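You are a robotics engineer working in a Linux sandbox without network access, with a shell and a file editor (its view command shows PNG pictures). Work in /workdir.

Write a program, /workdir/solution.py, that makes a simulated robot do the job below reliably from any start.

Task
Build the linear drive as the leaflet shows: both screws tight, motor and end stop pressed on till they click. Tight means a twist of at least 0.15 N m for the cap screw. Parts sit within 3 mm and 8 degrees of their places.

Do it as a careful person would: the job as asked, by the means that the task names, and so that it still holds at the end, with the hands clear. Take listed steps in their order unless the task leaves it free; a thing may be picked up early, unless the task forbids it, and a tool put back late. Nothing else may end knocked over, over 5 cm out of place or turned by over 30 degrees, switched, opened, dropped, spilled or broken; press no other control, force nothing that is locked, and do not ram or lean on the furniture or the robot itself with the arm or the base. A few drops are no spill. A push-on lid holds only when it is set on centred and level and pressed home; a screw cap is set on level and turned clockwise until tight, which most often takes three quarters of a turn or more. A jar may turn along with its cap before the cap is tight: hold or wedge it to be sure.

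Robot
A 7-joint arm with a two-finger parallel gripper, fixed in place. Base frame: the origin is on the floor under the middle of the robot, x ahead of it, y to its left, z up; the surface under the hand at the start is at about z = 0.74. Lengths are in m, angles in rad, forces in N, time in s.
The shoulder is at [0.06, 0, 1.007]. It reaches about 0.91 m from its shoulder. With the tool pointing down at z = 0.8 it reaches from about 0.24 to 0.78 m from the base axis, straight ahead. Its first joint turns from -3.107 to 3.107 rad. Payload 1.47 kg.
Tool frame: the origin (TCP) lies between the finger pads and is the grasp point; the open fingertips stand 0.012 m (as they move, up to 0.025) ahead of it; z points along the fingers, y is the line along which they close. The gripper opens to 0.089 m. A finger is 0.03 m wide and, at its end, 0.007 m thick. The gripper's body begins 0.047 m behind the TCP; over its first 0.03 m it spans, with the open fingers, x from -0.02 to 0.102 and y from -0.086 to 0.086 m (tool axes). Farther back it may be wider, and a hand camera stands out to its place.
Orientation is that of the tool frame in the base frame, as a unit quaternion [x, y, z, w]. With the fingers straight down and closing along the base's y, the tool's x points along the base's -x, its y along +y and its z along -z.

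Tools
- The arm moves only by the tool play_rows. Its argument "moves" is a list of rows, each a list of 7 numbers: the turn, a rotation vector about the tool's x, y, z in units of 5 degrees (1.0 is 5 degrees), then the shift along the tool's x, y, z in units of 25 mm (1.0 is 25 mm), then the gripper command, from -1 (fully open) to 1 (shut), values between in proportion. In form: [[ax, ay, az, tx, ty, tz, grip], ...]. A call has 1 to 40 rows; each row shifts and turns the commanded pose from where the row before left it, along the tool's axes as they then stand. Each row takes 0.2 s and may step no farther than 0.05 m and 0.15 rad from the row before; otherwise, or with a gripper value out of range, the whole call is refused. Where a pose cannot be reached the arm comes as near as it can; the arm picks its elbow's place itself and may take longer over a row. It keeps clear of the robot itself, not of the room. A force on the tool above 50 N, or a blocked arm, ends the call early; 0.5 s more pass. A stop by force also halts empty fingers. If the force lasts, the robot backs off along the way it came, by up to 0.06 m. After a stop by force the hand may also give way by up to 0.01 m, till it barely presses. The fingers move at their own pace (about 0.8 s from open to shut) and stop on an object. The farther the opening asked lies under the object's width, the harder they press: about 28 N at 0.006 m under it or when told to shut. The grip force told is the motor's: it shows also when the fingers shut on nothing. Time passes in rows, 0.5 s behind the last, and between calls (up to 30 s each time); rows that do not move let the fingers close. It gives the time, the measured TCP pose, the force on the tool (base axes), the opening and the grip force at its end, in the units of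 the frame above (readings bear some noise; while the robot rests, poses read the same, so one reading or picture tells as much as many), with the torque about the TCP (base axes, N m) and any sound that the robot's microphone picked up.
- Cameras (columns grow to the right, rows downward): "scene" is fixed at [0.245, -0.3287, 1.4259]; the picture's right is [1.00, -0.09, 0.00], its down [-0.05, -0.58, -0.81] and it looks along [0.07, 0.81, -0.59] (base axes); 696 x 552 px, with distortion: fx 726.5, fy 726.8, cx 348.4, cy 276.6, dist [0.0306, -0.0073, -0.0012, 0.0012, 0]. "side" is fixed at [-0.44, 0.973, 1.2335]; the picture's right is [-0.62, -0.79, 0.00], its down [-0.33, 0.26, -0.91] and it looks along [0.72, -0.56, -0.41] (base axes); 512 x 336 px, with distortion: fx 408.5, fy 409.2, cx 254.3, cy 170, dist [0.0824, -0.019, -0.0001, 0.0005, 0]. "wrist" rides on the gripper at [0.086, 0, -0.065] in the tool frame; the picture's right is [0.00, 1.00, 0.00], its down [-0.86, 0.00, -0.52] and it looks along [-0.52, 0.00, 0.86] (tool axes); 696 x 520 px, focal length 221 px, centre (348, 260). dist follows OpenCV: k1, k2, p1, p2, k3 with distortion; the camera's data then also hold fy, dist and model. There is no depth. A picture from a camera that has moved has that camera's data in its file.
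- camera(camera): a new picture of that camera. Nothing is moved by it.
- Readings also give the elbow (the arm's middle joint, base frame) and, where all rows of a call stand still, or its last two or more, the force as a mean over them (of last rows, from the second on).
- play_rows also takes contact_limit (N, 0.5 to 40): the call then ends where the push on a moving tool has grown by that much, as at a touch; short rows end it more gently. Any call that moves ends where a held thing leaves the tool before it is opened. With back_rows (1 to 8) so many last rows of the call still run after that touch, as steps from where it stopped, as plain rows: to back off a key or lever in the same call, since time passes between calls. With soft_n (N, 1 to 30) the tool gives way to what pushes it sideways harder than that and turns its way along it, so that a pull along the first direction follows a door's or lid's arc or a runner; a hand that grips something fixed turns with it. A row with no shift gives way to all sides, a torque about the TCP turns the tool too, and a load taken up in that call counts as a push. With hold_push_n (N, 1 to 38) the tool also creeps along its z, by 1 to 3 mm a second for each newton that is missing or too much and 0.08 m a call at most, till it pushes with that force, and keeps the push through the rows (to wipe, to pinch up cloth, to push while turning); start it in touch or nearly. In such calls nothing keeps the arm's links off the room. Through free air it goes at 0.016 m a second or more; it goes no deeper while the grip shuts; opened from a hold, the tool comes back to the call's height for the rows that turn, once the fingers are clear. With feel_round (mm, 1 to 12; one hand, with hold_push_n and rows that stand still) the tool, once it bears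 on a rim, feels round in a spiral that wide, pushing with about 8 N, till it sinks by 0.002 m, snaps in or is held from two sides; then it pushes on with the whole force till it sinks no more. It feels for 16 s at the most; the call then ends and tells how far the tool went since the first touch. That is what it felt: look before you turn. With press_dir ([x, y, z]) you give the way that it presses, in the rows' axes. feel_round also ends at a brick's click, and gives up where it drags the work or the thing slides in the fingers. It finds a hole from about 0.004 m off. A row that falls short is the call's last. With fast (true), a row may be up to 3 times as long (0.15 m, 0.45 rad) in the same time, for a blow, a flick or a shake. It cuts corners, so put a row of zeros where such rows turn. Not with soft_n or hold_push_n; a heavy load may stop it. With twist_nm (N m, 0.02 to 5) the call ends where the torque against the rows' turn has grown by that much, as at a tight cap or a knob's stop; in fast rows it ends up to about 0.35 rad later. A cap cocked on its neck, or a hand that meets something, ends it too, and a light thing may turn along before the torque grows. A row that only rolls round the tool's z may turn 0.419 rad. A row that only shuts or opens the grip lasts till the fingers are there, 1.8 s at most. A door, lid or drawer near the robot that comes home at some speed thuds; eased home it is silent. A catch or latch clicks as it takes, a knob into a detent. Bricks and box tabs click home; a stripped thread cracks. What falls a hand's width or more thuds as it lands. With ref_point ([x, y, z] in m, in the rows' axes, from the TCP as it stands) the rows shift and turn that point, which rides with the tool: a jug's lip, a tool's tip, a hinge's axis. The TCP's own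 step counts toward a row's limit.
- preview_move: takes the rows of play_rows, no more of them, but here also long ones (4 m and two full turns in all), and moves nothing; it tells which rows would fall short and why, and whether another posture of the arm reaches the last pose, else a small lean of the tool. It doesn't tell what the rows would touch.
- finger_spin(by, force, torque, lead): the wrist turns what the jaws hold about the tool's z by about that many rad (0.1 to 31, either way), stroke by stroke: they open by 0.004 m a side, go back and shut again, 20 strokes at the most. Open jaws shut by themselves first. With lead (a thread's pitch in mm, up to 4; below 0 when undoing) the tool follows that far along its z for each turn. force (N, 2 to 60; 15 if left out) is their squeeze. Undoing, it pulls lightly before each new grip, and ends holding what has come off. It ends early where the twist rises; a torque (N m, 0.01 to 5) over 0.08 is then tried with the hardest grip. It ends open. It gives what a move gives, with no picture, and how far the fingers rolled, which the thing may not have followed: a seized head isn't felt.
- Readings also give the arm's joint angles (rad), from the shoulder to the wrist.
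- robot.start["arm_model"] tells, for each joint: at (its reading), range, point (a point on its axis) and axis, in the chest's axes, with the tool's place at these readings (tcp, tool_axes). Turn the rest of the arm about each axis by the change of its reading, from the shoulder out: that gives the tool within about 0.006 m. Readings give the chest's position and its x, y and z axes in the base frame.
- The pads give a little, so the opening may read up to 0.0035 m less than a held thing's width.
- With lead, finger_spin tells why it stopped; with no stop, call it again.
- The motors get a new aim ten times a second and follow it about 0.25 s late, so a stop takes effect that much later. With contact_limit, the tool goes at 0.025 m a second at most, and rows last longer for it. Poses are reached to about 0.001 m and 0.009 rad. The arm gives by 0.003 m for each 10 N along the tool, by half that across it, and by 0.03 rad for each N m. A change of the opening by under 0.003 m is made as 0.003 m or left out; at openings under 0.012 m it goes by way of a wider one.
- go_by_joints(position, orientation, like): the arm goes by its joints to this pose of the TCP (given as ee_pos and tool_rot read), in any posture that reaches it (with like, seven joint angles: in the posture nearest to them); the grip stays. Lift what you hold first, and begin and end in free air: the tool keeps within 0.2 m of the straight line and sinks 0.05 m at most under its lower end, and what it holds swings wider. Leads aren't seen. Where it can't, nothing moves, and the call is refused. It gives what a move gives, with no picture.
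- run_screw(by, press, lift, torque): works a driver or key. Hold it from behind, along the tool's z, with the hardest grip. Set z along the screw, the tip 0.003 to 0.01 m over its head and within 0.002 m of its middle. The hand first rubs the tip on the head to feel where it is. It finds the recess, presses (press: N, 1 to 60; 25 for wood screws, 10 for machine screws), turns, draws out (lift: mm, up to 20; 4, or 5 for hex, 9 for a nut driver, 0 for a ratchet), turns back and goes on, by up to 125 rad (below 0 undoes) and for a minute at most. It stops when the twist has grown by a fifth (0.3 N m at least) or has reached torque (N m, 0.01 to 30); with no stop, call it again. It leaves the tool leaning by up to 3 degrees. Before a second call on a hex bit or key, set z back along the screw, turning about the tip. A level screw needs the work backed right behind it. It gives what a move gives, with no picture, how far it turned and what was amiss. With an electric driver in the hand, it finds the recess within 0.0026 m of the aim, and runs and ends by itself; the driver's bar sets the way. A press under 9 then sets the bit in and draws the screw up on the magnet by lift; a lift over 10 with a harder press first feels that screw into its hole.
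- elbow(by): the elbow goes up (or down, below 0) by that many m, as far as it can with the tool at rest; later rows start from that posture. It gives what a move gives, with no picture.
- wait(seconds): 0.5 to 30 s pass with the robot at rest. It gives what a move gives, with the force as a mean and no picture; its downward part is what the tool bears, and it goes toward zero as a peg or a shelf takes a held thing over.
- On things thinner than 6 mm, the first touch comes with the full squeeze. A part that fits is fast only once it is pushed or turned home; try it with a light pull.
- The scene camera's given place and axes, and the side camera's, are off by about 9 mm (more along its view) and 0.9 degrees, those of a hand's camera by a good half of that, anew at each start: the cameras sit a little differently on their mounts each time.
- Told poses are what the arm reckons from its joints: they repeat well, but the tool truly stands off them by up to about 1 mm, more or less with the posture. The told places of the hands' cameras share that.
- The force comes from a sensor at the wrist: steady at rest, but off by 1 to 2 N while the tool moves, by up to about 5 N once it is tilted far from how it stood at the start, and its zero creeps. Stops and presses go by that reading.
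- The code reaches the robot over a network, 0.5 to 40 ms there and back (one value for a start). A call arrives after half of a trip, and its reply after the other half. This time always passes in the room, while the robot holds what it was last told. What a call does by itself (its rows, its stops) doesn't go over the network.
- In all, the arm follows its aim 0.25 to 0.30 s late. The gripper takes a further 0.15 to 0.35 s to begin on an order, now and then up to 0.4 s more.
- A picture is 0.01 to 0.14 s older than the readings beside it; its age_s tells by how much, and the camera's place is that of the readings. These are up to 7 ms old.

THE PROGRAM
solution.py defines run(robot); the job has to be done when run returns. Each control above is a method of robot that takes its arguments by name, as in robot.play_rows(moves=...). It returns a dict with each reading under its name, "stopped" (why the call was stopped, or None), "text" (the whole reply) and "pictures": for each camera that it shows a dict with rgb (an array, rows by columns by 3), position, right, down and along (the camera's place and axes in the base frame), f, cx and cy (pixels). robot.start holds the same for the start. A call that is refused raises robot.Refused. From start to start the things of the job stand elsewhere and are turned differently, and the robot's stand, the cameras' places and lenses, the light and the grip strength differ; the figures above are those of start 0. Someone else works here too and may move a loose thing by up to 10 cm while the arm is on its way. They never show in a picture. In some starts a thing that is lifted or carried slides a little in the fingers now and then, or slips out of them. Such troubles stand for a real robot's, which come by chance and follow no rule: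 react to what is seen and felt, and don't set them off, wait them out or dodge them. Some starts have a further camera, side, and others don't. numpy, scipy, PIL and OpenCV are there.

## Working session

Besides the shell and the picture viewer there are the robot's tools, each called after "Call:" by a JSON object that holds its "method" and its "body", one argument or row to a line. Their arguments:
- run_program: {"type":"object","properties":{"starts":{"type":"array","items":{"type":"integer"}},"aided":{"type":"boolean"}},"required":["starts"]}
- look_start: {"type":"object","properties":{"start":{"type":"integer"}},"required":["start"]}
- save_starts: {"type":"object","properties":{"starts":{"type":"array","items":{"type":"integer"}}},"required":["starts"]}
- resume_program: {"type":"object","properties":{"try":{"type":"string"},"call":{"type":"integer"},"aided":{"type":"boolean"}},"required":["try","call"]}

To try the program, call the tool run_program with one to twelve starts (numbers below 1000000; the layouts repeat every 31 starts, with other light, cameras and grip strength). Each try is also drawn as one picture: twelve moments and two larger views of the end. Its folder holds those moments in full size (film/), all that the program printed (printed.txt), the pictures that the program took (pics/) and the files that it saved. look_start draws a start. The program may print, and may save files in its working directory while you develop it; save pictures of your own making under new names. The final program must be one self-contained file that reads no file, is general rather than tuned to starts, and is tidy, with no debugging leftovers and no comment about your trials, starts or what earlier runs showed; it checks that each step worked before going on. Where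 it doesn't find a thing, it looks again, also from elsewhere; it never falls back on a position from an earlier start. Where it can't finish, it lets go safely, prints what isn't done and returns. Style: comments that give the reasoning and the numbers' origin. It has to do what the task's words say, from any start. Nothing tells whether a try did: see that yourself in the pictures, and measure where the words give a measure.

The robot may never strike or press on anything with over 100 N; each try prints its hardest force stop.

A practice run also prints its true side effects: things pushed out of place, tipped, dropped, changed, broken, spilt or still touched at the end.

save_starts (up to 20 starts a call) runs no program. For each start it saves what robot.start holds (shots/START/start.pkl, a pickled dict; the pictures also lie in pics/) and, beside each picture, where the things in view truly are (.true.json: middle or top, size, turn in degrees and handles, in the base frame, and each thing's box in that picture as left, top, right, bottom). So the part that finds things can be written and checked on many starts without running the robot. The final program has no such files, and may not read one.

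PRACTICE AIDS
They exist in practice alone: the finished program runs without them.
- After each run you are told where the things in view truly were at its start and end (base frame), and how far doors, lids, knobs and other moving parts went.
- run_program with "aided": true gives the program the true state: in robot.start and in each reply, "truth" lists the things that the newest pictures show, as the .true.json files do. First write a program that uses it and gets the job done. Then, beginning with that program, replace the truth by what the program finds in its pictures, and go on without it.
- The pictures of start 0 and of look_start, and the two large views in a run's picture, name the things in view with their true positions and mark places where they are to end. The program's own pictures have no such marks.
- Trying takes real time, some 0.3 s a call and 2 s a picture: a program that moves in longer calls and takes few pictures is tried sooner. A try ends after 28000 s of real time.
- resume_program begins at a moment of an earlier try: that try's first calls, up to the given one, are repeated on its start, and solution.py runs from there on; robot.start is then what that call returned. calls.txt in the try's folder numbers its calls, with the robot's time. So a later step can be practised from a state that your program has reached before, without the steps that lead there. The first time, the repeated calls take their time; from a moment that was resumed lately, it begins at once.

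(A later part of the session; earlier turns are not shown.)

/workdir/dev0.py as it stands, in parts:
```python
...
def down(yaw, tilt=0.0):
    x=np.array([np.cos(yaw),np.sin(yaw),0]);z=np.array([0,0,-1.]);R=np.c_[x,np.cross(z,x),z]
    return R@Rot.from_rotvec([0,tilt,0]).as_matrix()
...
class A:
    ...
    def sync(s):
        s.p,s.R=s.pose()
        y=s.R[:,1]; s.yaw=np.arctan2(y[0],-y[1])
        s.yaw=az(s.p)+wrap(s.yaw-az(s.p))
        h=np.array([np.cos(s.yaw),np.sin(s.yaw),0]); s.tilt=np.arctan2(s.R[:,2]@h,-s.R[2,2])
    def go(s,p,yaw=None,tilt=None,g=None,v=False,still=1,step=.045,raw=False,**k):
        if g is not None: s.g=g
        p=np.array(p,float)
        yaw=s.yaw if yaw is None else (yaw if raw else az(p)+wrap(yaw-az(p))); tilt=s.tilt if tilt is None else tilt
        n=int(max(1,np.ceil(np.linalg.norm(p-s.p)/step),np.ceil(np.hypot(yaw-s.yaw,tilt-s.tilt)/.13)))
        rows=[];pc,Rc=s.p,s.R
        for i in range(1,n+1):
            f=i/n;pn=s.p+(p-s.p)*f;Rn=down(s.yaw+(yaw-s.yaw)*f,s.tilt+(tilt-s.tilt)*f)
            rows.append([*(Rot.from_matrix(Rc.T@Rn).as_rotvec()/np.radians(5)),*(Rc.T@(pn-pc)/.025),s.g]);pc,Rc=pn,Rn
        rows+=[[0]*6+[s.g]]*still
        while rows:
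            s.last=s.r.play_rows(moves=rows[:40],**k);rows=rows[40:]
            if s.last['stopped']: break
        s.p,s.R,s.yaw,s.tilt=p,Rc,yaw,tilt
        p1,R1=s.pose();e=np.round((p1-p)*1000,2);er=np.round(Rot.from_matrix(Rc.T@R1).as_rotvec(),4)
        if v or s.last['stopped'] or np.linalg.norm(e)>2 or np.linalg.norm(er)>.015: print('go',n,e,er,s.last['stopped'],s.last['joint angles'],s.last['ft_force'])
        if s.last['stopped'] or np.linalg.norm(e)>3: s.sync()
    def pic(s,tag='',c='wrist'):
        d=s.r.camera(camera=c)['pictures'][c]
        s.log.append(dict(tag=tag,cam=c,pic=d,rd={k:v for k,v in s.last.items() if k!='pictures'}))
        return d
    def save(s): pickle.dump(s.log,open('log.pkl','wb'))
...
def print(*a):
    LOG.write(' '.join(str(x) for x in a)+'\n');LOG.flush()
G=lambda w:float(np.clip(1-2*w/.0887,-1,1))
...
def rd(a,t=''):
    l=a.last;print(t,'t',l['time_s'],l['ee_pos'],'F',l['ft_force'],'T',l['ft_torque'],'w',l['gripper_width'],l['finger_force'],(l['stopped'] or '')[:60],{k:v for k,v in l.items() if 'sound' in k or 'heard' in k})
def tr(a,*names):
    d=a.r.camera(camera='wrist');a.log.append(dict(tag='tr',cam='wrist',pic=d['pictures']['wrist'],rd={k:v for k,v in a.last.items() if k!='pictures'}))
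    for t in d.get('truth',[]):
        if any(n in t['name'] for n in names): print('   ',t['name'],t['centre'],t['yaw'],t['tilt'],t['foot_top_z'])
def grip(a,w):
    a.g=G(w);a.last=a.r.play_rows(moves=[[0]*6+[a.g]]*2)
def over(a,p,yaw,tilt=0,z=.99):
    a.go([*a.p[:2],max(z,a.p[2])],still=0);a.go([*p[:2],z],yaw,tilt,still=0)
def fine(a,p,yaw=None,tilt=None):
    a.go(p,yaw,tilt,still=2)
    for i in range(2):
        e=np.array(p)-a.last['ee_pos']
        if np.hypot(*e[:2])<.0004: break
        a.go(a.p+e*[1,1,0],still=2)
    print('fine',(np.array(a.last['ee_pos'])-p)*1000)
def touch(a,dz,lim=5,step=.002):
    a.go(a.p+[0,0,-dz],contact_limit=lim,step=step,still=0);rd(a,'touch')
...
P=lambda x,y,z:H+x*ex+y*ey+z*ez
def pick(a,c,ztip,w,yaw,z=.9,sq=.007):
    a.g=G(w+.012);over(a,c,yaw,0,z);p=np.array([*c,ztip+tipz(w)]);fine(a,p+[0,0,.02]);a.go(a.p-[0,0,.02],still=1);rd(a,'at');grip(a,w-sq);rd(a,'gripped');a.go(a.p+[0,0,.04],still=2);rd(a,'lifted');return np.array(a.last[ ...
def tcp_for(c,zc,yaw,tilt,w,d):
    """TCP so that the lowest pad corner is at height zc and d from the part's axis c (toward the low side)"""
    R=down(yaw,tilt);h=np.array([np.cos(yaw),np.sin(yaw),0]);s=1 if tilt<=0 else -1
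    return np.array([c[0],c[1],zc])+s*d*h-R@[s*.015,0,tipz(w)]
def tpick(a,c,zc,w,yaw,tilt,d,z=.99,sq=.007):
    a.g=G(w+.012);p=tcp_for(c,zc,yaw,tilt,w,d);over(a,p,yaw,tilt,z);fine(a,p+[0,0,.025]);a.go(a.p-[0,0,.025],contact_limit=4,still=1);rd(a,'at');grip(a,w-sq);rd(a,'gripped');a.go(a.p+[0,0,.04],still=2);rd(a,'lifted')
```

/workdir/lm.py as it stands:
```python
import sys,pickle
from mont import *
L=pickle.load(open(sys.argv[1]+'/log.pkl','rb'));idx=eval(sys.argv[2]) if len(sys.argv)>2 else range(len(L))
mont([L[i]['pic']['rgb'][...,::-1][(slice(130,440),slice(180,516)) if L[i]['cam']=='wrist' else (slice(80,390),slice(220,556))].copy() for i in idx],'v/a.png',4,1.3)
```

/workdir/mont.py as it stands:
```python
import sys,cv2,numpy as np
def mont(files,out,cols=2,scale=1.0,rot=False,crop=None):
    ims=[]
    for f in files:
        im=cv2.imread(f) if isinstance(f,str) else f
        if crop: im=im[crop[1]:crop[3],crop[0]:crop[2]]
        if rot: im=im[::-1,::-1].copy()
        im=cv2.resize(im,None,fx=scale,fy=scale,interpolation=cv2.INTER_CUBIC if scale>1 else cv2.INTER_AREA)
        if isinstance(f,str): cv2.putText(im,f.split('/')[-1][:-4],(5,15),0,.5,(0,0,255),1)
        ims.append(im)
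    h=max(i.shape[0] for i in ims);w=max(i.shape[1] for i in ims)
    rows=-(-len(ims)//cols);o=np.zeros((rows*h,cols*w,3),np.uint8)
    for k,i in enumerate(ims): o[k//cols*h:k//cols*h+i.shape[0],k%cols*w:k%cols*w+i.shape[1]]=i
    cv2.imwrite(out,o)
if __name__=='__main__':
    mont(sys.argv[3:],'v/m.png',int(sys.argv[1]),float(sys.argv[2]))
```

View /workdir/v/a.png

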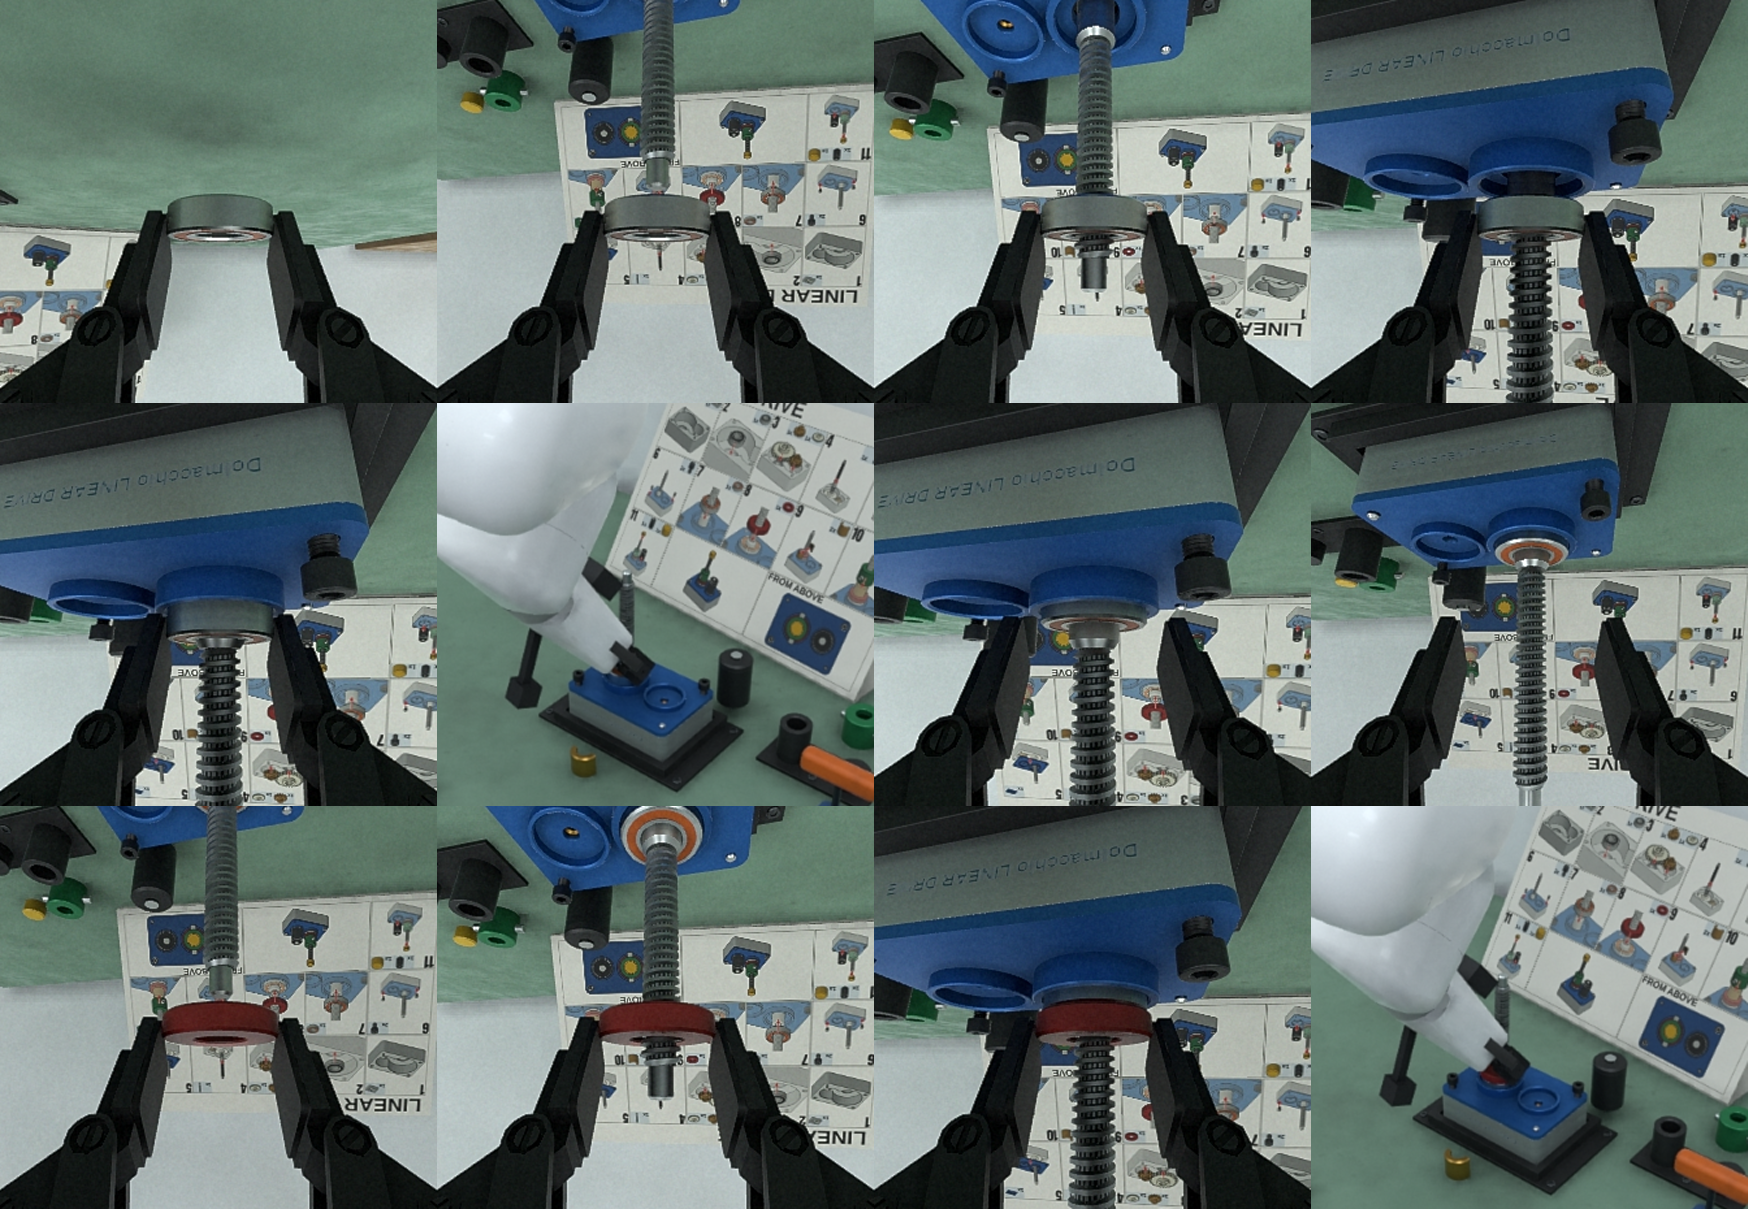

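```bash
cd /workdir
cat > solution.py <<'EOF'
import sys; sys.path.insert(0,'/workdir')
from dev0 import *
def run(robot):
    a=A.__new__(A);a.r=robot;a.log=[];a.g=G(.058);a.last=robot.wait(seconds=.5);a.sync();r=np.radians
    off=np.array([.0006,0,0]);S=P(-.02,0,0)+off
    u=lambda t:np.array([np.cos(t),np.sin(t),0])
    T=r(-38)
    for c,yb,yp,d,gap in (((.097,.397,0),r(125),r(305),.009,.004),((.269,.409,0),r(231),r(231),.020,-.002)):
        c=np.array(c)-.0075*u(yb)
        tpick(a,c,.743,.030,yp,T,d,z=1.0);tr(a,'half')
        p=tcp_for(S+gap*ey,.821,r(225),T,.03,d)
        over(a,p-.04*ey*0+[0,0,.13],r(225),T,z=.99)
        a.go(p+.004*np.sign(gap)*ey+[0,0,.13]);a.go(p+.004*np.sign(gap)*ey+[0,0,.03],contact_limit=4,step=.005);rd(a)
        fine(a,p+[0,0,.008]);tr(a,'half')
        touch(a,.012,3,.002);tr(a,'half')
        grip(a,.042);tr(a,'half');a.go(a.p-a.R[:,2]*.06,contact_limit=5);rd(a);tr(a,'half')
    p=tcp_for(S,.820,r(-45),T,.03,.005)
    a.g=G(.052)
    R=down(r(-45),T)
    a.go(a.p+[0,0,.1]);over(a,p-R[:,2]*.06,r(-45),T,z=1.0);a.go(p-R[:,2]*.06,contact_limit=4);tr(a,'half');a.go(p,contact_limit=4);rd(a);tr(a,'half')
    for w in (.044,.038,.033,.029,.024):
        grip(a,w);rd(a);tr(a,'half')
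    grip(a,.05);a.go(a.p-a.R[:,2]*.06,contact_limit=5);tr(a,'half')
    a.save()
EOF
tail -1 runs/016_start0/calls.txt
```

```text
206 301.0 s camera
```

Call:
{"method": "resume_program", "body": {
  "try": "runs/016_start0",
  "call": 206,
  "aided": true
}}

```text
start 0: the program ran to its end; ended at 395 s after 65 calls; force stops 0; side effects: drive spindle is still touched; picture: runs/017_start0/film.png
truly, at the start (base frame, m): small black ball bearing middle [0.001, 0.637, 0.745], turned -68.0 degrees; white gear wheel middle [0.156, 0.513, 0.751], turned -1.0 degrees; brass pinion middle [0.182, 0.39, 0.752], turned -76.0 degrees; short threaded spindle middle [0.495, 0.41, 0.835], turned -45.0 degrees; blue housing cover middle [0.13, 0.697, 0.748], turned -103.0 degrees; large orange ball bearing middle [0.077, 0.569, 0.746], turned -134.0 degrees; red buffer ring middle [0.274, 0.251, 0.745], turned 35.0 degrees; bronze half nut middle [0.097, 0.397, 0.753], turned 125.0 degrees; bronze half nut middle [0.269, 0.409, 0.753], turned -129.0 degrees; green nut carriage middle [0.576, 0.434, 0.757], turned -151.0 degrees; cap screw middle [0.384, 0.613, 0.75], turned 138.0 degrees; cap screw middle [0.509, 0.488, 0.75], turned -147.0 degrees; yellow end stop middle [0.641, 0.4, 0.749], turned -142.0 degrees; black motor middle [0.448, 0.499, 0.778], turned 179.0 degrees; gear housing middle [0.339, 0.481, 0.77], turned -45.0 degrees; tee handled hex key middle [0.495, 0.276, 0.798], turned -45.0 degrees
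truly, at the end (base frame, m): brass pinion middle [0.363, 0.457, 0.774], turned -44.0 degrees; short threaded spindle middle [0.325, 0.497, 0.842], turned -42.0 degrees; blue housing cover middle [0.34, 0.481, 0.795], turned -45.0 degrees; large orange ball bearing middle [0.326, 0.496, 0.802], turned -159.0 degrees; red buffer ring middle [0.326, 0.496, 0.813], turned 86.0 degrees; bronze half nut middle [0.333, 0.505, 0.831], turned 44.0 degrees; bronze half nut middle [0.318, 0.489, 0.831], turned -136.0 degrees; green nut carriage middle [0.576, 0.434, 0.757], turned -151.0 degrees; cap screw middle [0.407, 0.466, 0.797], turned 161.0 degrees; cap screw middle [0.273, 0.495, 0.797], turned -67.0 degrees; yellow end stop middle [0.641, 0.4, 0.749], turned -142.0 degrees; black motor middle [0.448, 0.499, 0.778], turned 179.0 degrees; gear housing middle [0.34, 0.481, 0.77], turned -45.0 degrees; tee handled hex key middle [0.495, 0.275, 0.798], turned -45.0 degrees; leaflet middle [0.533, 0.717, 0.873], turned -52.0 degrees
```

```bash
cd /workdir; cut -c1-200 runs/017_start0/log.txt; python lm.py runs/017_start0 "[0,1,2,4,5,6,7,9,10,11,14,17]"
```

```text
fine [ 1.1074 -0.4296  0.3322]
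at t 316.8 [0.1086, 0.3799, 0.7716] F [-0.2, 0.3, 0.2] T [-0.06, -0.06, 0.01] w 0.0425 0.1  {}
gripped t 318.9 [0.1087, 0.3799, 0.7716] F [-0.2, 0.2, 0.1] T [-0.04, -0.05, -0.01] w 0.0301 27.3  {}
lifted t 320.0 [0.1089, 0.3802, 0.8119] F [0.1, -0.1, -0.7] T [0.02, -0.01, 0.01] w 0.0301 28.1  {}
    bronze half nut [0.097, 0.398, 0.793] 125.0 0 [0.78, 0.806]
    bronze half nut [0.269, 0.409, 0.753] -129.0 0 [0.74, 0.766]
 t 335.2 [0.3226, 0.4905, 0.88] F [-0.9, 0.1, -0.7] T [-0.01, -0.13, -0.06] w 0.0301 27.5  {}
fine [-0.5947  0.171   0.1322]
    bronze half nut [0.334, 0.504, 0.839] 45.0 0 [0.826, 0.852]
    bronze half nut [0.269, 0.409, 0.753] -129.0 0 [0.74, 0.766]
go 7 [-0.38 -0.19  4.03] [-0.0039  0.0003 -0.0014] stopped in row 7: the force on the tool changed by as much as was asked; the commanded pose now lies on the row's line, as far along as the tool got 
touch t 340.7 [0.3197, 0.4892, 0.8497] F [-0.2, 0.3, 0.4] T [-0.06, -0.02, -0.03] w 0.0301 27.4 stopped in row 7: the force on the tool changed by as much a {}
    bronze half nut [0.334, 0.504, 0.831] 45.0 0 [0.818, 0.844]
    bronze half nut [0.269, 0.409, 0.753] -129.0 0 [0.74, 0.766]
    bronze half nut [0.334, 0.503, 0.831] 45.0 0 [0.818, 0.844]
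    bronze half nut [0.269, 0.409, 0.753] -129.0 0 [0.74, 0.766]
 t 345.2 [0.2938, 0.462, 0.8965] F [-0.5, 0.4, -0.1] T [-0.05, -0.09, -0.06] w 0.0415 0.1  {}
    bronze half nut [0.334, 0.503, 0.831] 45.0 0 [0.818, 0.844]
    bronze half nut [0.269, 0.409, 0.753] -129.0 0 [0.74, 0.766]
fine [-0.1174  0.2275  0.4322]
at t 352.4 [0.2594, 0.3964, 0.7719] F [-0.5, 0.6, 0.1] T [-0.08, -0.07, -0.07] w 0.0415 0.1  {}
gripped t 354.5 [0.2593, 0.3964, 0.772] F [-0.5, 0.1, 0.1] T [-0.02, -0.07, -0.04] w 0.0301 27.6  {}
lifted t 355.6 [0.2591, 0.3964, 0.812] F [-0.3, 0.3, -0.8] T [-0.02, -0.08, -0.04] w 0.0301 26.6  {}
    bronze half nut [0.334, 0.503, 0.831] 45.0 0 [0.818, 0.844]
    bronze half nut [0.269, 0.408, 0.793] -130.0 0 [0.78, 0.806]
 t 364.2 [0.3042, 0.4727, 0.8797] F [-0.4, 0.1, -0.7] T [-0.01, -0.08, -0.03] w 0.0301 27.6  {}
fine [ 0.0261 -0.2082  0.1322]
    bronze half nut [0.334, 0.503, 0.831] 45.0 0 [0.818, 0.844]
    bronze half nut [0.319, 0.488, 0.839] -136.0 0 [0.826, 0.852]
go 7 [-0.65 -0.92  3.93] [-0.0001 -0.0027 -0.0007] stopped in row 7: the force on the tool changed by as much as was asked; the commanded pose now lies on the row's line, as far along as the tool got 
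touch t 368.6 [0.3084, 0.4769, 0.8496] F [-1.2, -0.1, 0.2] T [-0.01, -0.15, -0.08] w 0.0301 27.4 stopped in row 7: the force on the tool changed by as much a {}
    bronze half nut [0.334, 0.503, 0.831] 45.0 0 [0.818, 0.844]
    bronze half nut [0.319, 0.488, 0.831] -135.0 0 [0.818, 0.844]
    bronze half nut [0.334, 0.503, 0.831] 45.0 0 [0.818, 0.844]
    bronze half nut [0.319, 0.488, 0.831] -136.0 0 [0.818, 0.844]
 t 373.1 [0.282, 0.4504, 0.8967] F [-0.4, 0.0, -0.3] T [0.01, -0.09, -0.03] w 0.0425 0.0  {}
    bronze half nut [0.334, 0.503, 0.831] 45.0 0 [0.818, 0.844]
    bronze half nut [0.319, 0.488, 0.831] -136.0 0 [0.818, 0.844]
go 37 [-37.24  -6.81  -1.  ] [-1.3727 -0.0043 -1.7619] None [1.127, 1.023, 0.131, 0.417, -0.335, 2.339, -0.37] [-0.2, -0.1, -0.7]
go 3 [-5.64 -1.81 19.15] [-0.0025 -0.0009  0.0024] stopped in row 3: the force on the tool changed by as much as was asked; the commanded pose now lies on the row's line, as far along as the tool got 
    bronze half nut [0.334, 0.504, 0.831] 44.0 0 [0.818, 0.844]
    bronze half nut [0.319, 0.488, 0.831] -136.0 0 [0.818, 0.844]
go 2 [ 18.58 -27.03  64.93] [-0.0027  0.      0.0021] stopped in row 1: the force on the tool changed by as much as was asked; the commanded pose now lies on the row's line, as far along as the tool g
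 t 385.5 [0.3503, 0.4617, 0.9136] F [-0.1, -0.6, -0.5] T [-0.01, 0.03, -0.01] w 0.0527 0.4 stopped in row 1: the force on the tool changed by as much a {}
    bronze half nut [0.334, 0.504, 0.831] 44.0 0 [0.818, 0.844]
    bronze half nut [0.319, 0.489, 0.831] -136.0 0 [0.818, 0.844]
 t 386.9 [0.3493, 0.4621, 0.9144] F [-2.1, -1.2, 0.2] T [-0.03, 0.01, 0.07] w 0.044 0.6  {}
    bronze half nut [0.335, 0.504, 0.831] 45.0 0 [0.818, 0.844]
    bronze half nut [0.32, 0.489, 0.831] -135.0 0 [0.818, 0.844]
 t 388.1 [0.3509, 0.4614, 0.9146] F [-1.2, -1.8, 2.3] T [0.1, 0.02, 0.07] w 0.0381 0.2  {}
    bronze half nut [0.334, 0.504, 0.831] 45.0 0 [0.818, 0.844]
    bronze half nut [0.319, 0.489, 0.831] -136.0 0 [0.818, 0.844]
 t 389.6 [0.3507, 0.4615, 0.9145] F [-1.9, -1.8, 2.0] T [0.09, -0.02, 0.11] w 0.0332 0.5  {}
    bronze half nut [0.334, 0.504, 0.831] 45.0 0 [0.818, 0.844]
    bronze half nut [0.32, 0.489, 0.831] -136.0 0 [0.818, 0.844]
 t 391.0 [0.3505, 0.4618, 0.9147] F [-1.8, -2.2, 2.5] T [0.12, 0.02, 0.1] w 0.0295 0.9  {}
    bronze half nut [0.334, 0.505, 0.831] 45.0 1 [0.818, 0.844]
    bronze half nut [0.32, 0.489, 0.831] -136.0 1 [0.818, 0.844]
 t 392.2 [0.3505, 0.461, 0.9142] F [-0.9, -1.5, 1.5] T [0.05, 0.04, 0.05] w 0.0236 0.5  {}
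    bronze half nut [0.334, 0.504, 0.831] 45.0 0 [0.818, 0.844]
    bronze half nut [0.319, 0.489, 0.831] -135.0 0 [0.818, 0.844]
go 2 [ -3.97 -30.39 -38.57] [ 0.0013 -0.0005  0.0053] None [1.101, 1.175, 0.117, 0.367, -0.342, 2.231, -0.382] [-0.2, -0.7, 0.4]
    bronze half nut [0.333, 0.505, 0.831] 44.0 0 [0.818, 0.844]
    bronze half nut [0.318, 0.489, 0.831] -136.0 0 [0.818, 0.844]
```

View /workdir/v/a.png

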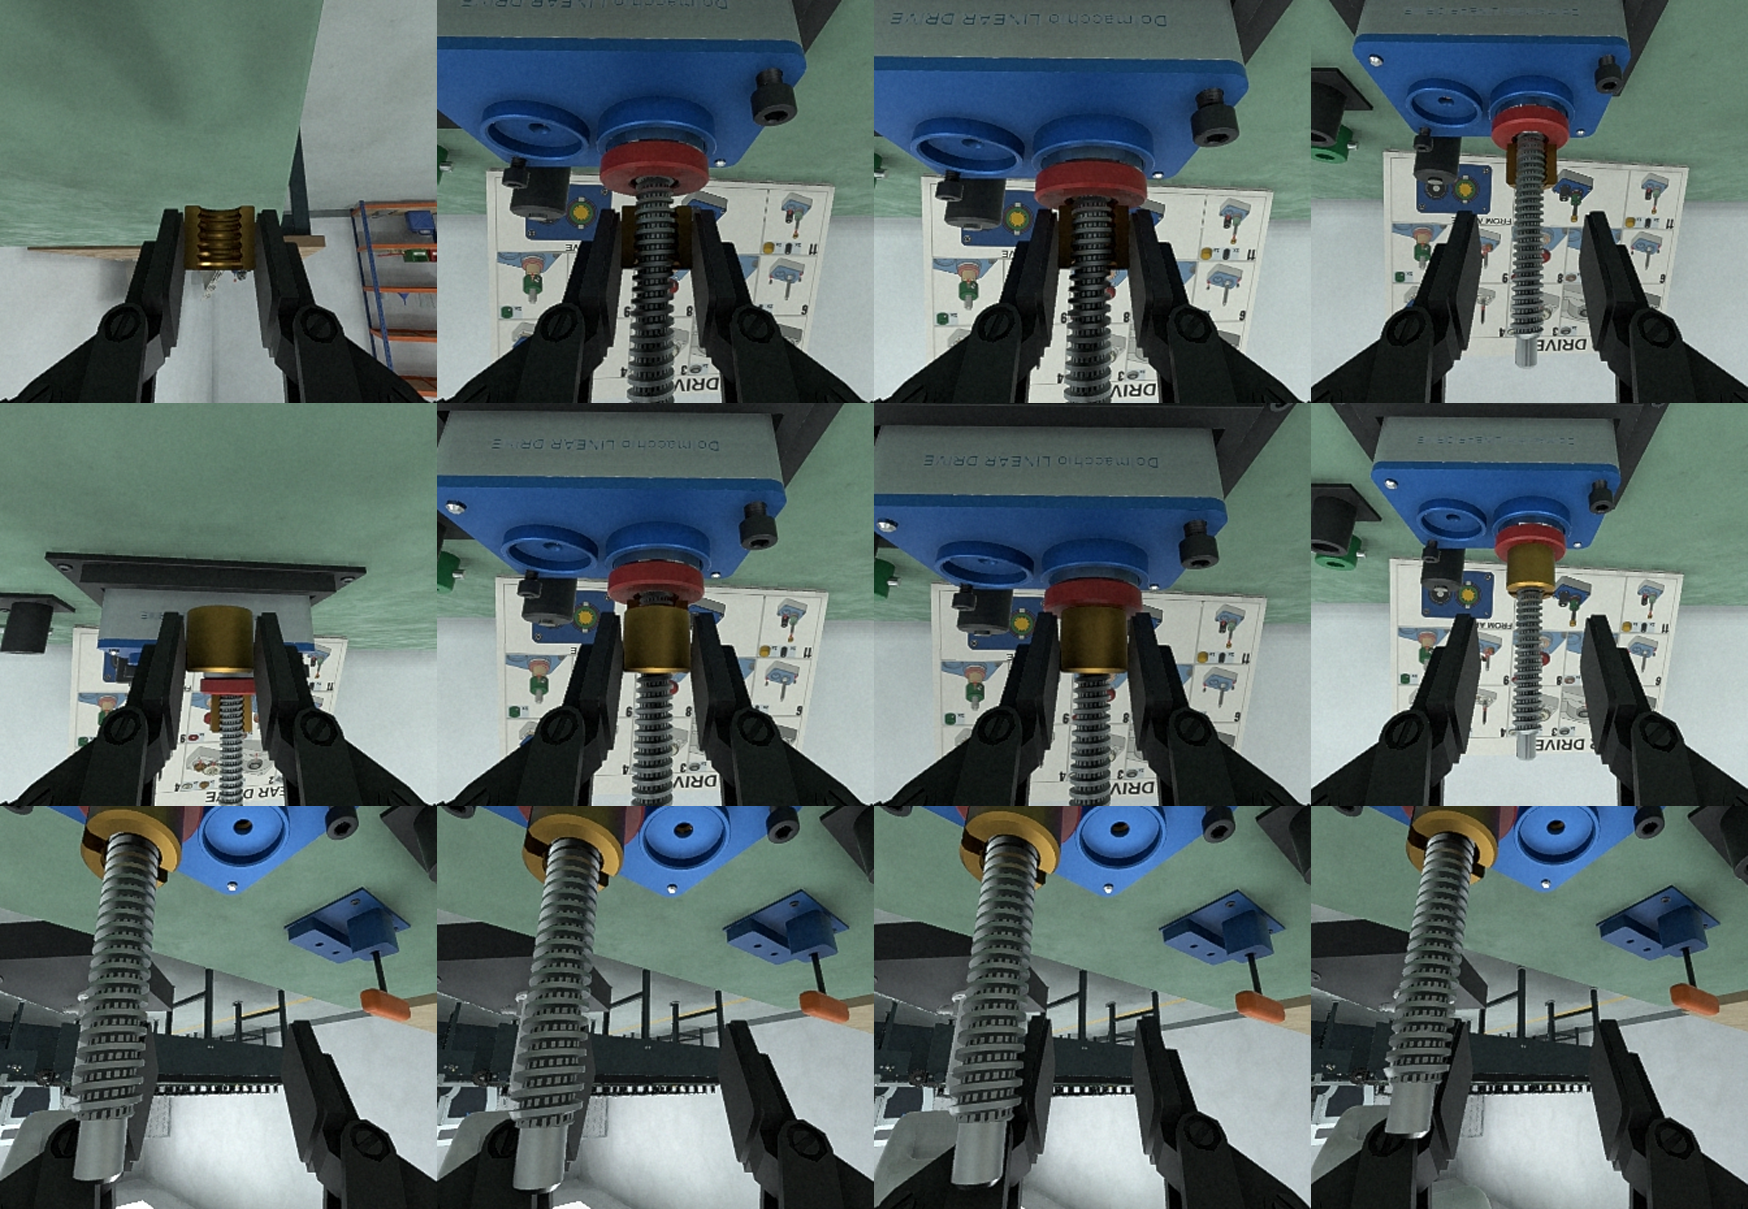

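```bash
cd /workdir; grep -n " 37[2-4]\.[0-9] s" runs/017_start0/calls.txt
cat > solution.py <<'EOF'
import sys; sys.path.insert(0,'/workdir')
from dev0 import *
def transit(a,p,yaw,tilt,z=1.02):
    a.go([*a.p[:2],z],still=0);a.go(a.p,None,0,still=0);a.go([*p[:2],z],yaw,0,still=0);a.go(a.p,None,tilt)
def run(robot):
    a=A.__new__(A);a.r=robot;a.log=[];a.g=G(.052);a.last=robot.wait(seconds=.5);a.sync();r=np.radians
    off=np.array([.0006,0,0]);S=P(-.02,0,0)+off
    u=lambda t:np.array([np.cos(t),np.sin(t),0])
    T=r(-38)
    yaw=r(135)
    p=tcp_for(S,.820,yaw,T,.03,.005)
    R=down(yaw,T)
    transit(a,p-R[:,2]*.06,yaw,T);a.go(p-R[:,2]*.06,contact_limit=4);tr(a,'half');a.go(p,contact_limit=4);rd(a);tr(a,'half')
    for w in (.044,.038,.033,.029,.024):
        grip(a,w);rd(a);tr(a,'half')
    grip(a,.05);a.go(a.p-a.R[:,2]*.06,contact_limit=5);tr(a,'half')
    # carriage: pins along its y; yaw -151 -> pins heading -61 / 119
    c=(.576,.434);yp=r(-151)+r(0)
    for yp,ypl in ((r(119+30),r(225+30)),):
        p=tcp_for(c,.7435,yp,T,.04,.008);transit(a,p,yp,T)
        tpick(a,c,.7435,.04,yp,T,.008,z=1.0);tr(a,'carr')
        p=tcp_for(S,.9435,ypl,T,.04,.008);transit(a,p,ypl,T);fine(a,p);tr(a,'carr')
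        a.go(p+[0,0,-.04],contact_limit=4,step=.005);rd(a);tr(a,'carr')
        a.go([*p[:2],p[2]-.94+.85],contact_limit=4,step=.005);rd(a);fine(a,[*p[:2],p[2]-.94+.85]);tr(a,'carr','half')
        touch(a,.036,5,.002);tr(a,'carr','half');a.pic('s','scene')
    a.save()
EOF
```

```text
250:250 373.1 s play_rows
251:251 373.2 s camera
252:252 374.5 s play_rows
```

Call:
{"method": "resume_program", "body": {
  "try": "runs/017_start0",
  "call": 251,
  "aided": true
}}

```text
start 0: the program ran to its end; ended at 452 s after 52 calls; force stops 0; side effects: drive buffer is still touched; picture: runs/018_start0/film.png
truly, at the start (base frame, m): small black ball bearing middle [0.001, 0.637, 0.745], turned -68.0 degrees; white gear wheel middle [0.156, 0.513, 0.751], turned -1.0 degrees; brass pinion middle [0.182, 0.39, 0.752], turned -76.0 degrees; short threaded spindle middle [0.495, 0.41, 0.835], turned -45.0 degrees; blue housing cover middle [0.13, 0.697, 0.748], turned -103.0 degrees; large orange ball bearing middle [0.077, 0.569, 0.746], turned -134.0 degrees; red buffer ring middle [0.274, 0.251, 0.745], turned 35.0 degrees; bronze half nut middle [0.097, 0.397, 0.753], turned 125.0 degrees; bronze half nut middle [0.269, 0.409, 0.753], turned -129.0 degrees; green nut carriage middle [0.576, 0.434, 0.757], turned -151.0 degrees; cap screw middle [0.384, 0.613, 0.75], turned 138.0 degrees; cap screw middle [0.509, 0.488, 0.75], turned -147.0 degrees; yellow end stop middle [0.641, 0.4, 0.749], turned -142.0 degrees; black motor middle [0.448, 0.499, 0.778], turned 179.0 degrees; gear housing middle [0.339, 0.481, 0.77], turned -45.0 degrees; tee handled hex key middle [0.495, 0.276, 0.798], turned -45.0 degrees
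truly, at the end (base frame, m): short threaded spindle middle [0.326, 0.494, 0.842], turned -41.0 degrees; blue housing cover middle [0.34, 0.481, 0.795], turned -45.0 degrees; large orange ball bearing middle [0.326, 0.495, 0.802], turned -158.0 degrees; red buffer ring middle [0.326, 0.495, 0.813], turned 87.0 degrees; bronze half nut middle [0.331, 0.5, 0.831], turned 46.0 degrees; bronze half nut middle [0.321, 0.489, 0.831], turned -135.0 degrees; green nut carriage middle [0.576, 0.434, 0.757], turned -151.0 degrees; cap screw middle [0.407, 0.466, 0.797], turned 161.0 degrees; cap screw middle [0.273, 0.495, 0.797], turned -67.0 degrees; yellow end stop middle [0.641, 0.4, 0.749], turned -142.0 degrees; black motor middle [0.5, 0.5, 0.759], turned 92.0 degrees; gear housing middle [0.34, 0.481, 0.77], turned -45.0 degrees; tee handled hex key middle [0.495, 0.275, 0.798], turned -45.0 degrees; leaflet middle [0.533, 0.717, 0.873], turned -52.0 degrees
```

```bash
cd /workdir; cut -c1-200 runs/018_start0/log.txt; python lm.py runs/018_start0 "[0,1,3,4,5,6,7,8,9,10,11,12]"
```

```text
    bronze half nut [0.334, 0.503, 0.831] 45.0 0 [0.818, 0.844]
    bronze half nut [0.319, 0.488, 0.831] -136.0 0 [0.818, 0.844]
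 t 391.2 [0.3196, 0.5008, 0.8488] F [-0.8, 0.0, -0.6] T [-0.04, -0.15, 0.05] w 0.0524 0.0  {}
    bronze half nut [0.334, 0.503, 0.831] 45.0 0 [0.818, 0.844]
    bronze half nut [0.319, 0.488, 0.831] -136.0 0 [0.818, 0.844]
 t 392.6 [0.3195, 0.5009, 0.8489] F [-0.5, 0.0, -0.7] T [-0.03, -0.12, 0.04] w 0.0437 0.0  {}
    bronze half nut [0.334, 0.503, 0.831] 45.0 0 [0.818, 0.844]
    bronze half nut [0.319, 0.488, 0.831] -136.0 0 [0.818, 0.844]
 t 393.9 [0.3195, 0.5008, 0.8489] F [-0.7, 0.1, -0.6] T [-0.03, -0.13, 0.05] w 0.0375 0.0  {}
    bronze half nut [0.334, 0.503, 0.831] 45.0 0 [0.818, 0.844]
    bronze half nut [0.319, 0.488, 0.831] -136.0 0 [0.818, 0.844]
 t 395.5 [0.3195, 0.5009, 0.8489] F [-0.5, 0.1, -0.5] T [-0.03, -0.13, 0.04] w 0.0325 0.4  {}
    bronze half nut [0.332, 0.501, 0.831] 46.0 0 [0.818, 0.844]
    bronze half nut [0.32, 0.488, 0.831] -136.0 0 [0.818, 0.844]
 t 396.5 [0.3196, 0.5009, 0.849] F [-0.4, 0.1, -0.5] T [-0.02, -0.16, 0.06] w 0.0291 1.3  {}
    bronze half nut [0.331, 0.5, 0.831] 46.0 0 [0.818, 0.844]
    bronze half nut [0.321, 0.489, 0.831] -134.0 0 [0.818, 0.844]
 t 402.2 [0.3197, 0.5008, 0.849] F [-0.2, -0.3, -0.6] T [-0.02, -0.13, 0.04] w 0.0291 13.4  {}
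    bronze half nut [0.331, 0.5, 0.831] 46.0 0 [0.818, 0.844]
    bronze half nut [0.321, 0.489, 0.831] -134.0 0 [0.818, 0.844]
    bronze half nut [0.331, 0.5, 0.831] 46.0 0 [0.818, 0.844]
    bronze half nut [0.321, 0.489, 0.831] -134.0 0 [0.818, 0.844]
go 5 [ 5.62  1.6  15.76] [-0.0093  0.0602  0.0137] None [1.031, 0.841, -0.229, 1.386, -0.555, 0.902, -1.36] [4.3, -2.4, 19.1]
fine [-0.4786  0.6992 16.3566]
go 1 [ 2.44 -0.   24.8 ] [-0.0064  0.0133  0.0103] stopped in row 1: the force on the tool changed by as much as was asked; the commanded pose now lies on the row's line, as far along as the tool got 
at t 421.3 [0.5696, 0.4389, 0.8121] F [0.4, -1.0, -0.5] T [0.07, -0.08, 0.06] w 0.0527 0.1 stopped in row 1: the force on the tool changed by as much a {}
gripped t 422.8 [0.568, 0.4406, 0.812] F [-0.6, 0.3, -0.2] T [-0.03, -0.1, 0.0] w 0.0329 0.1  {}
go 1 [-1.8  1.9 -0.4] [-0.0009 -0.0073 -0.0024] None [1.025, 0.775, -0.206, 1.375, -0.546, 0.988, -1.408] [-0.6, 0.5, -0.7]
lifted t 424.0 [0.5678, 0.4408, 0.8517] F [-0.6, 0.5, -0.7] T [-0.08, -0.15, 0.0] w 0.0329 0.0  {}
    green nut carriage [0.576, 0.434, 0.757] -151.0 0 [0.74, 0.774]
go 4 [-3.6  2.4 -0.9] [-0.0022 -0.007  -0.0066] None [1.012, 0.642, -0.169, 1.124, -0.504, 1.323, -1.604] [-0.5, 0.0, -1.0]
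fine [-0.0933  0.8619 -0.5434]
    green nut carriage [0.576, 0.434, 0.757] -151.0 0 [0.74, 0.774]
 t 442.7 [0.3236, 0.4844, 0.9308] F [-0.5, -0.1, -0.1] T [0.01, -0.08, -0.04] w 0.0329 0.1  {}
    green nut carriage [0.576, 0.434, 0.757] -151.0 0 [0.74, 0.774]
 t 445.4 [0.324, 0.4847, 0.8815] F [-0.4, 0.3, 0.3] T [-0.06, -0.06, -0.03] w 0.0329 0.0  {}
fine [ 0.1067 -0.2381  0.0566]
    bronze half nut [0.331, 0.5, 0.831] 46.0 0 [0.818, 0.844]
    bronze half nut [0.321, 0.489, 0.831] -134.0 0 [0.818, 0.844]
    green nut carriage [0.576, 0.434, 0.757] -151.0 0 [0.74, 0.774]
touch t 452.1 [0.3228, 0.483, 0.8462] F [-1.0, -0.7, 3.3] T [-0.04, -0.12, -0.05] w 0.0329 1.0  {}
    bronze half nut [0.331, 0.5, 0.831] 46.0 0 [0.818, 0.844]
    bronze half nut [0.321, 0.489, 0.831] -135.0 0 [0.818, 0.844]
    green nut carriage [0.576, 0.434, 0.757] -151.0 0 [0.74, 0.774]
```

View /workdir/v/a.png

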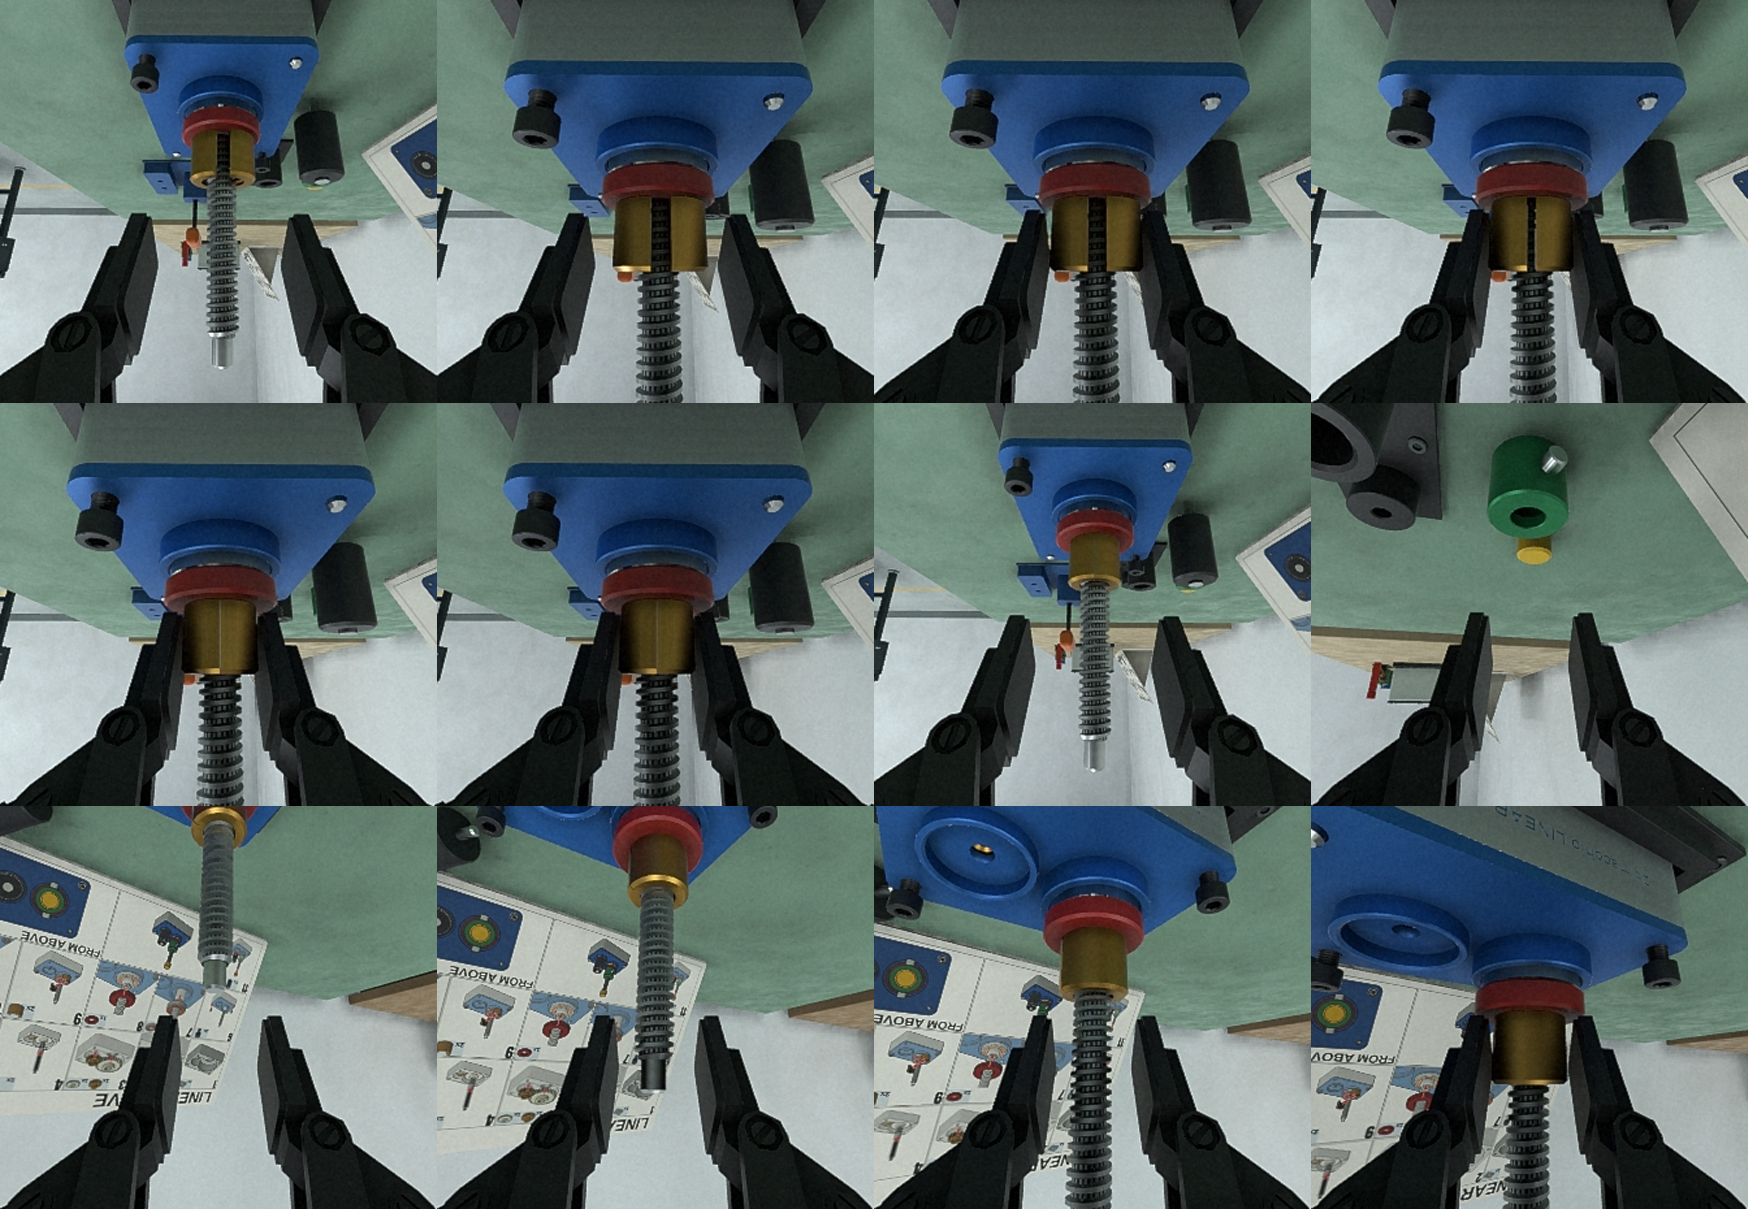

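```bash
cd /workdir; grep -n " 40[2-7]\.[0-9] s" runs/018_start0/calls.txt
cat > solution.py <<'EOF'
import sys; sys.path.insert(0,'/workdir')
from dev0 import *
def transit(a,p,yaw,tilt,z=1.02):
    a.go([*a.p[:2],z],still=0);a.go(a.p,None,0,still=0);a.go([*p[:2],z],yaw,0,still=0);a.go(a.p,None,tilt)
def show(a): print({k:v for k,v in a.last.items() if k not in('text','truth','elbow','chest position','chest axes','joint angles','pictures')});print(a.last['text'][a.last['text'].find('chest axes')+65:])
def run(robot):
    a=A.__new__(A);a.r=robot;a.log=[];a.g=G(.05);a.last=robot.wait(seconds=.5);a.sync();r=np.radians
    off=np.array([.0006,0,0]);S=P(-.02,0,0)+off
    T=r(-38)
    c=(.576,.434)
    for yp,ypl in ((r(299-30),r(225-30)),):
        p=tcp_for(c,.7435,yp,T,.04,.008);transit(a,p,yp,T)
        tpick(a,c,.7435,.04,yp,T,.008,z=1.0);tr(a,'carr')
        p=tcp_for(S,.9435,ypl,T,.04,.008);transit(a,p,ypl,T);fine(a,p);tr(a,'carr')
        a.go(p+[0,0,-.04],contact_limit=4,step=.005);rd(a);tr(a,'carr')
        a.go([*p[:2],p[2]-.94+.85],contact_limit=4,step=.005);rd(a);fine(a,[*p[:2],p[2]-.94+.85]);tr(a,'carr','half')
        touch(a,.036,5,.002);tr(a,'carr','half');a.pic('s','scene')
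        grip(a,.052);tr(a,'carr');a.go(a.p-a.R[:,2]*.06,contact_limit=5);rd(a);tr(a,'carr')
    m=(.4475,.49845);transit(a,np.array([*m,.9]),r(-45),0)
    pick(a,m,.790,.037,r(-45));tr(a,'motor');a.go(a.p+[0,0,.08]);a.pic('s','scene');a.pic('s','side')
    M=P(.0327,0,0)+off
    over(a,M,r(-45),0,z=.95);fine(a,M+[0,0,.89]);tr(a,'motor');touch(a,.04,4,.002);tr(a,'motor','pinion')
    a.last=robot.play_rows(moves=[[0]*6+[a.g]]*15,hold_push_n=25);show(a);a.sync();tr(a,'motor','pinion')
    a.save()
EOF
```

```text
269:269 402.2 s play_rows
270:270 402.3 s camera
271:271 403.6 s play_rows
272:272 406.7 s play_rows
273:273 406.8 s camera
274:274 407.9 s play_rows
```

Call:
{"method": "resume_program", "body": {
  "try": "runs/018_start0",
  "call": 273,
  "aided": true
}}

```text
start 0: the program ran to its end; ended at 497 s after 56 calls; force stops 0; side effects: drive motor is still touched; picture: runs/019_start0/film.png
truly, at the start (base frame, m): small black ball bearing middle [0.001, 0.637, 0.745], turned -68.0 degrees; white gear wheel middle [0.156, 0.513, 0.751], turned -1.0 degrees; brass pinion middle [0.182, 0.39, 0.752], turned -76.0 degrees; short threaded spindle middle [0.495, 0.41, 0.835], turned -45.0 degrees; blue housing cover middle [0.13, 0.697, 0.748], turned -103.0 degrees; large orange ball bearing middle [0.077, 0.569, 0.746], turned -134.0 degrees; red buffer ring middle [0.274, 0.251, 0.745], turned 35.0 degrees; bronze half nut middle [0.097, 0.397, 0.753], turned 125.0 degrees; bronze half nut middle [0.269, 0.409, 0.753], turned -129.0 degrees; green nut carriage middle [0.576, 0.434, 0.757], turned -151.0 degrees; cap screw middle [0.384, 0.613, 0.75], turned 138.0 degrees; cap screw middle [0.509, 0.488, 0.75], turned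 -147.0 degrees; yellow end stop middle [0.641, 0.4, 0.749], turned -142.0 degrees; black motor middle [0.448, 0.499, 0.778], turned 179.0 degrees; gear housing middle [0.339, 0.481, 0.77], turned -45.0 degrees; tee handled hex key middle [0.495, 0.276, 0.798], turned -45.0 degrees
truly, at the end (base frame, m): short threaded spindle middle [0.326, 0.495, 0.842], turned -41.0 degrees; blue housing cover middle [0.34, 0.481, 0.795], turned -45.0 degrees; large orange ball bearing middle [0.326, 0.495, 0.802], turned -158.0 degrees; red buffer ring middle [0.326, 0.495, 0.813], turned 87.0 degrees; green nut carriage middle [0.326, 0.496, 0.835], turned 135.0 degrees; cap screw middle [0.407, 0.466, 0.797], turned 161.0 degrees; cap screw middle [0.273, 0.495, 0.797], turned -67.0 degrees; yellow end stop middle [0.641, 0.4, 0.749], turned -142.0 degrees; black motor middle [0.363, 0.458, 0.815], turned 179.0 degrees; gear housing middle [0.34, 0.481, 0.77], turned -45.0 degrees; tee handled hex key middle [0.495, 0.275, 0.798], turned -45.0 degrees; leaflet middle [0.533, 0.717, 0.873], turned -52.0 degrees
```

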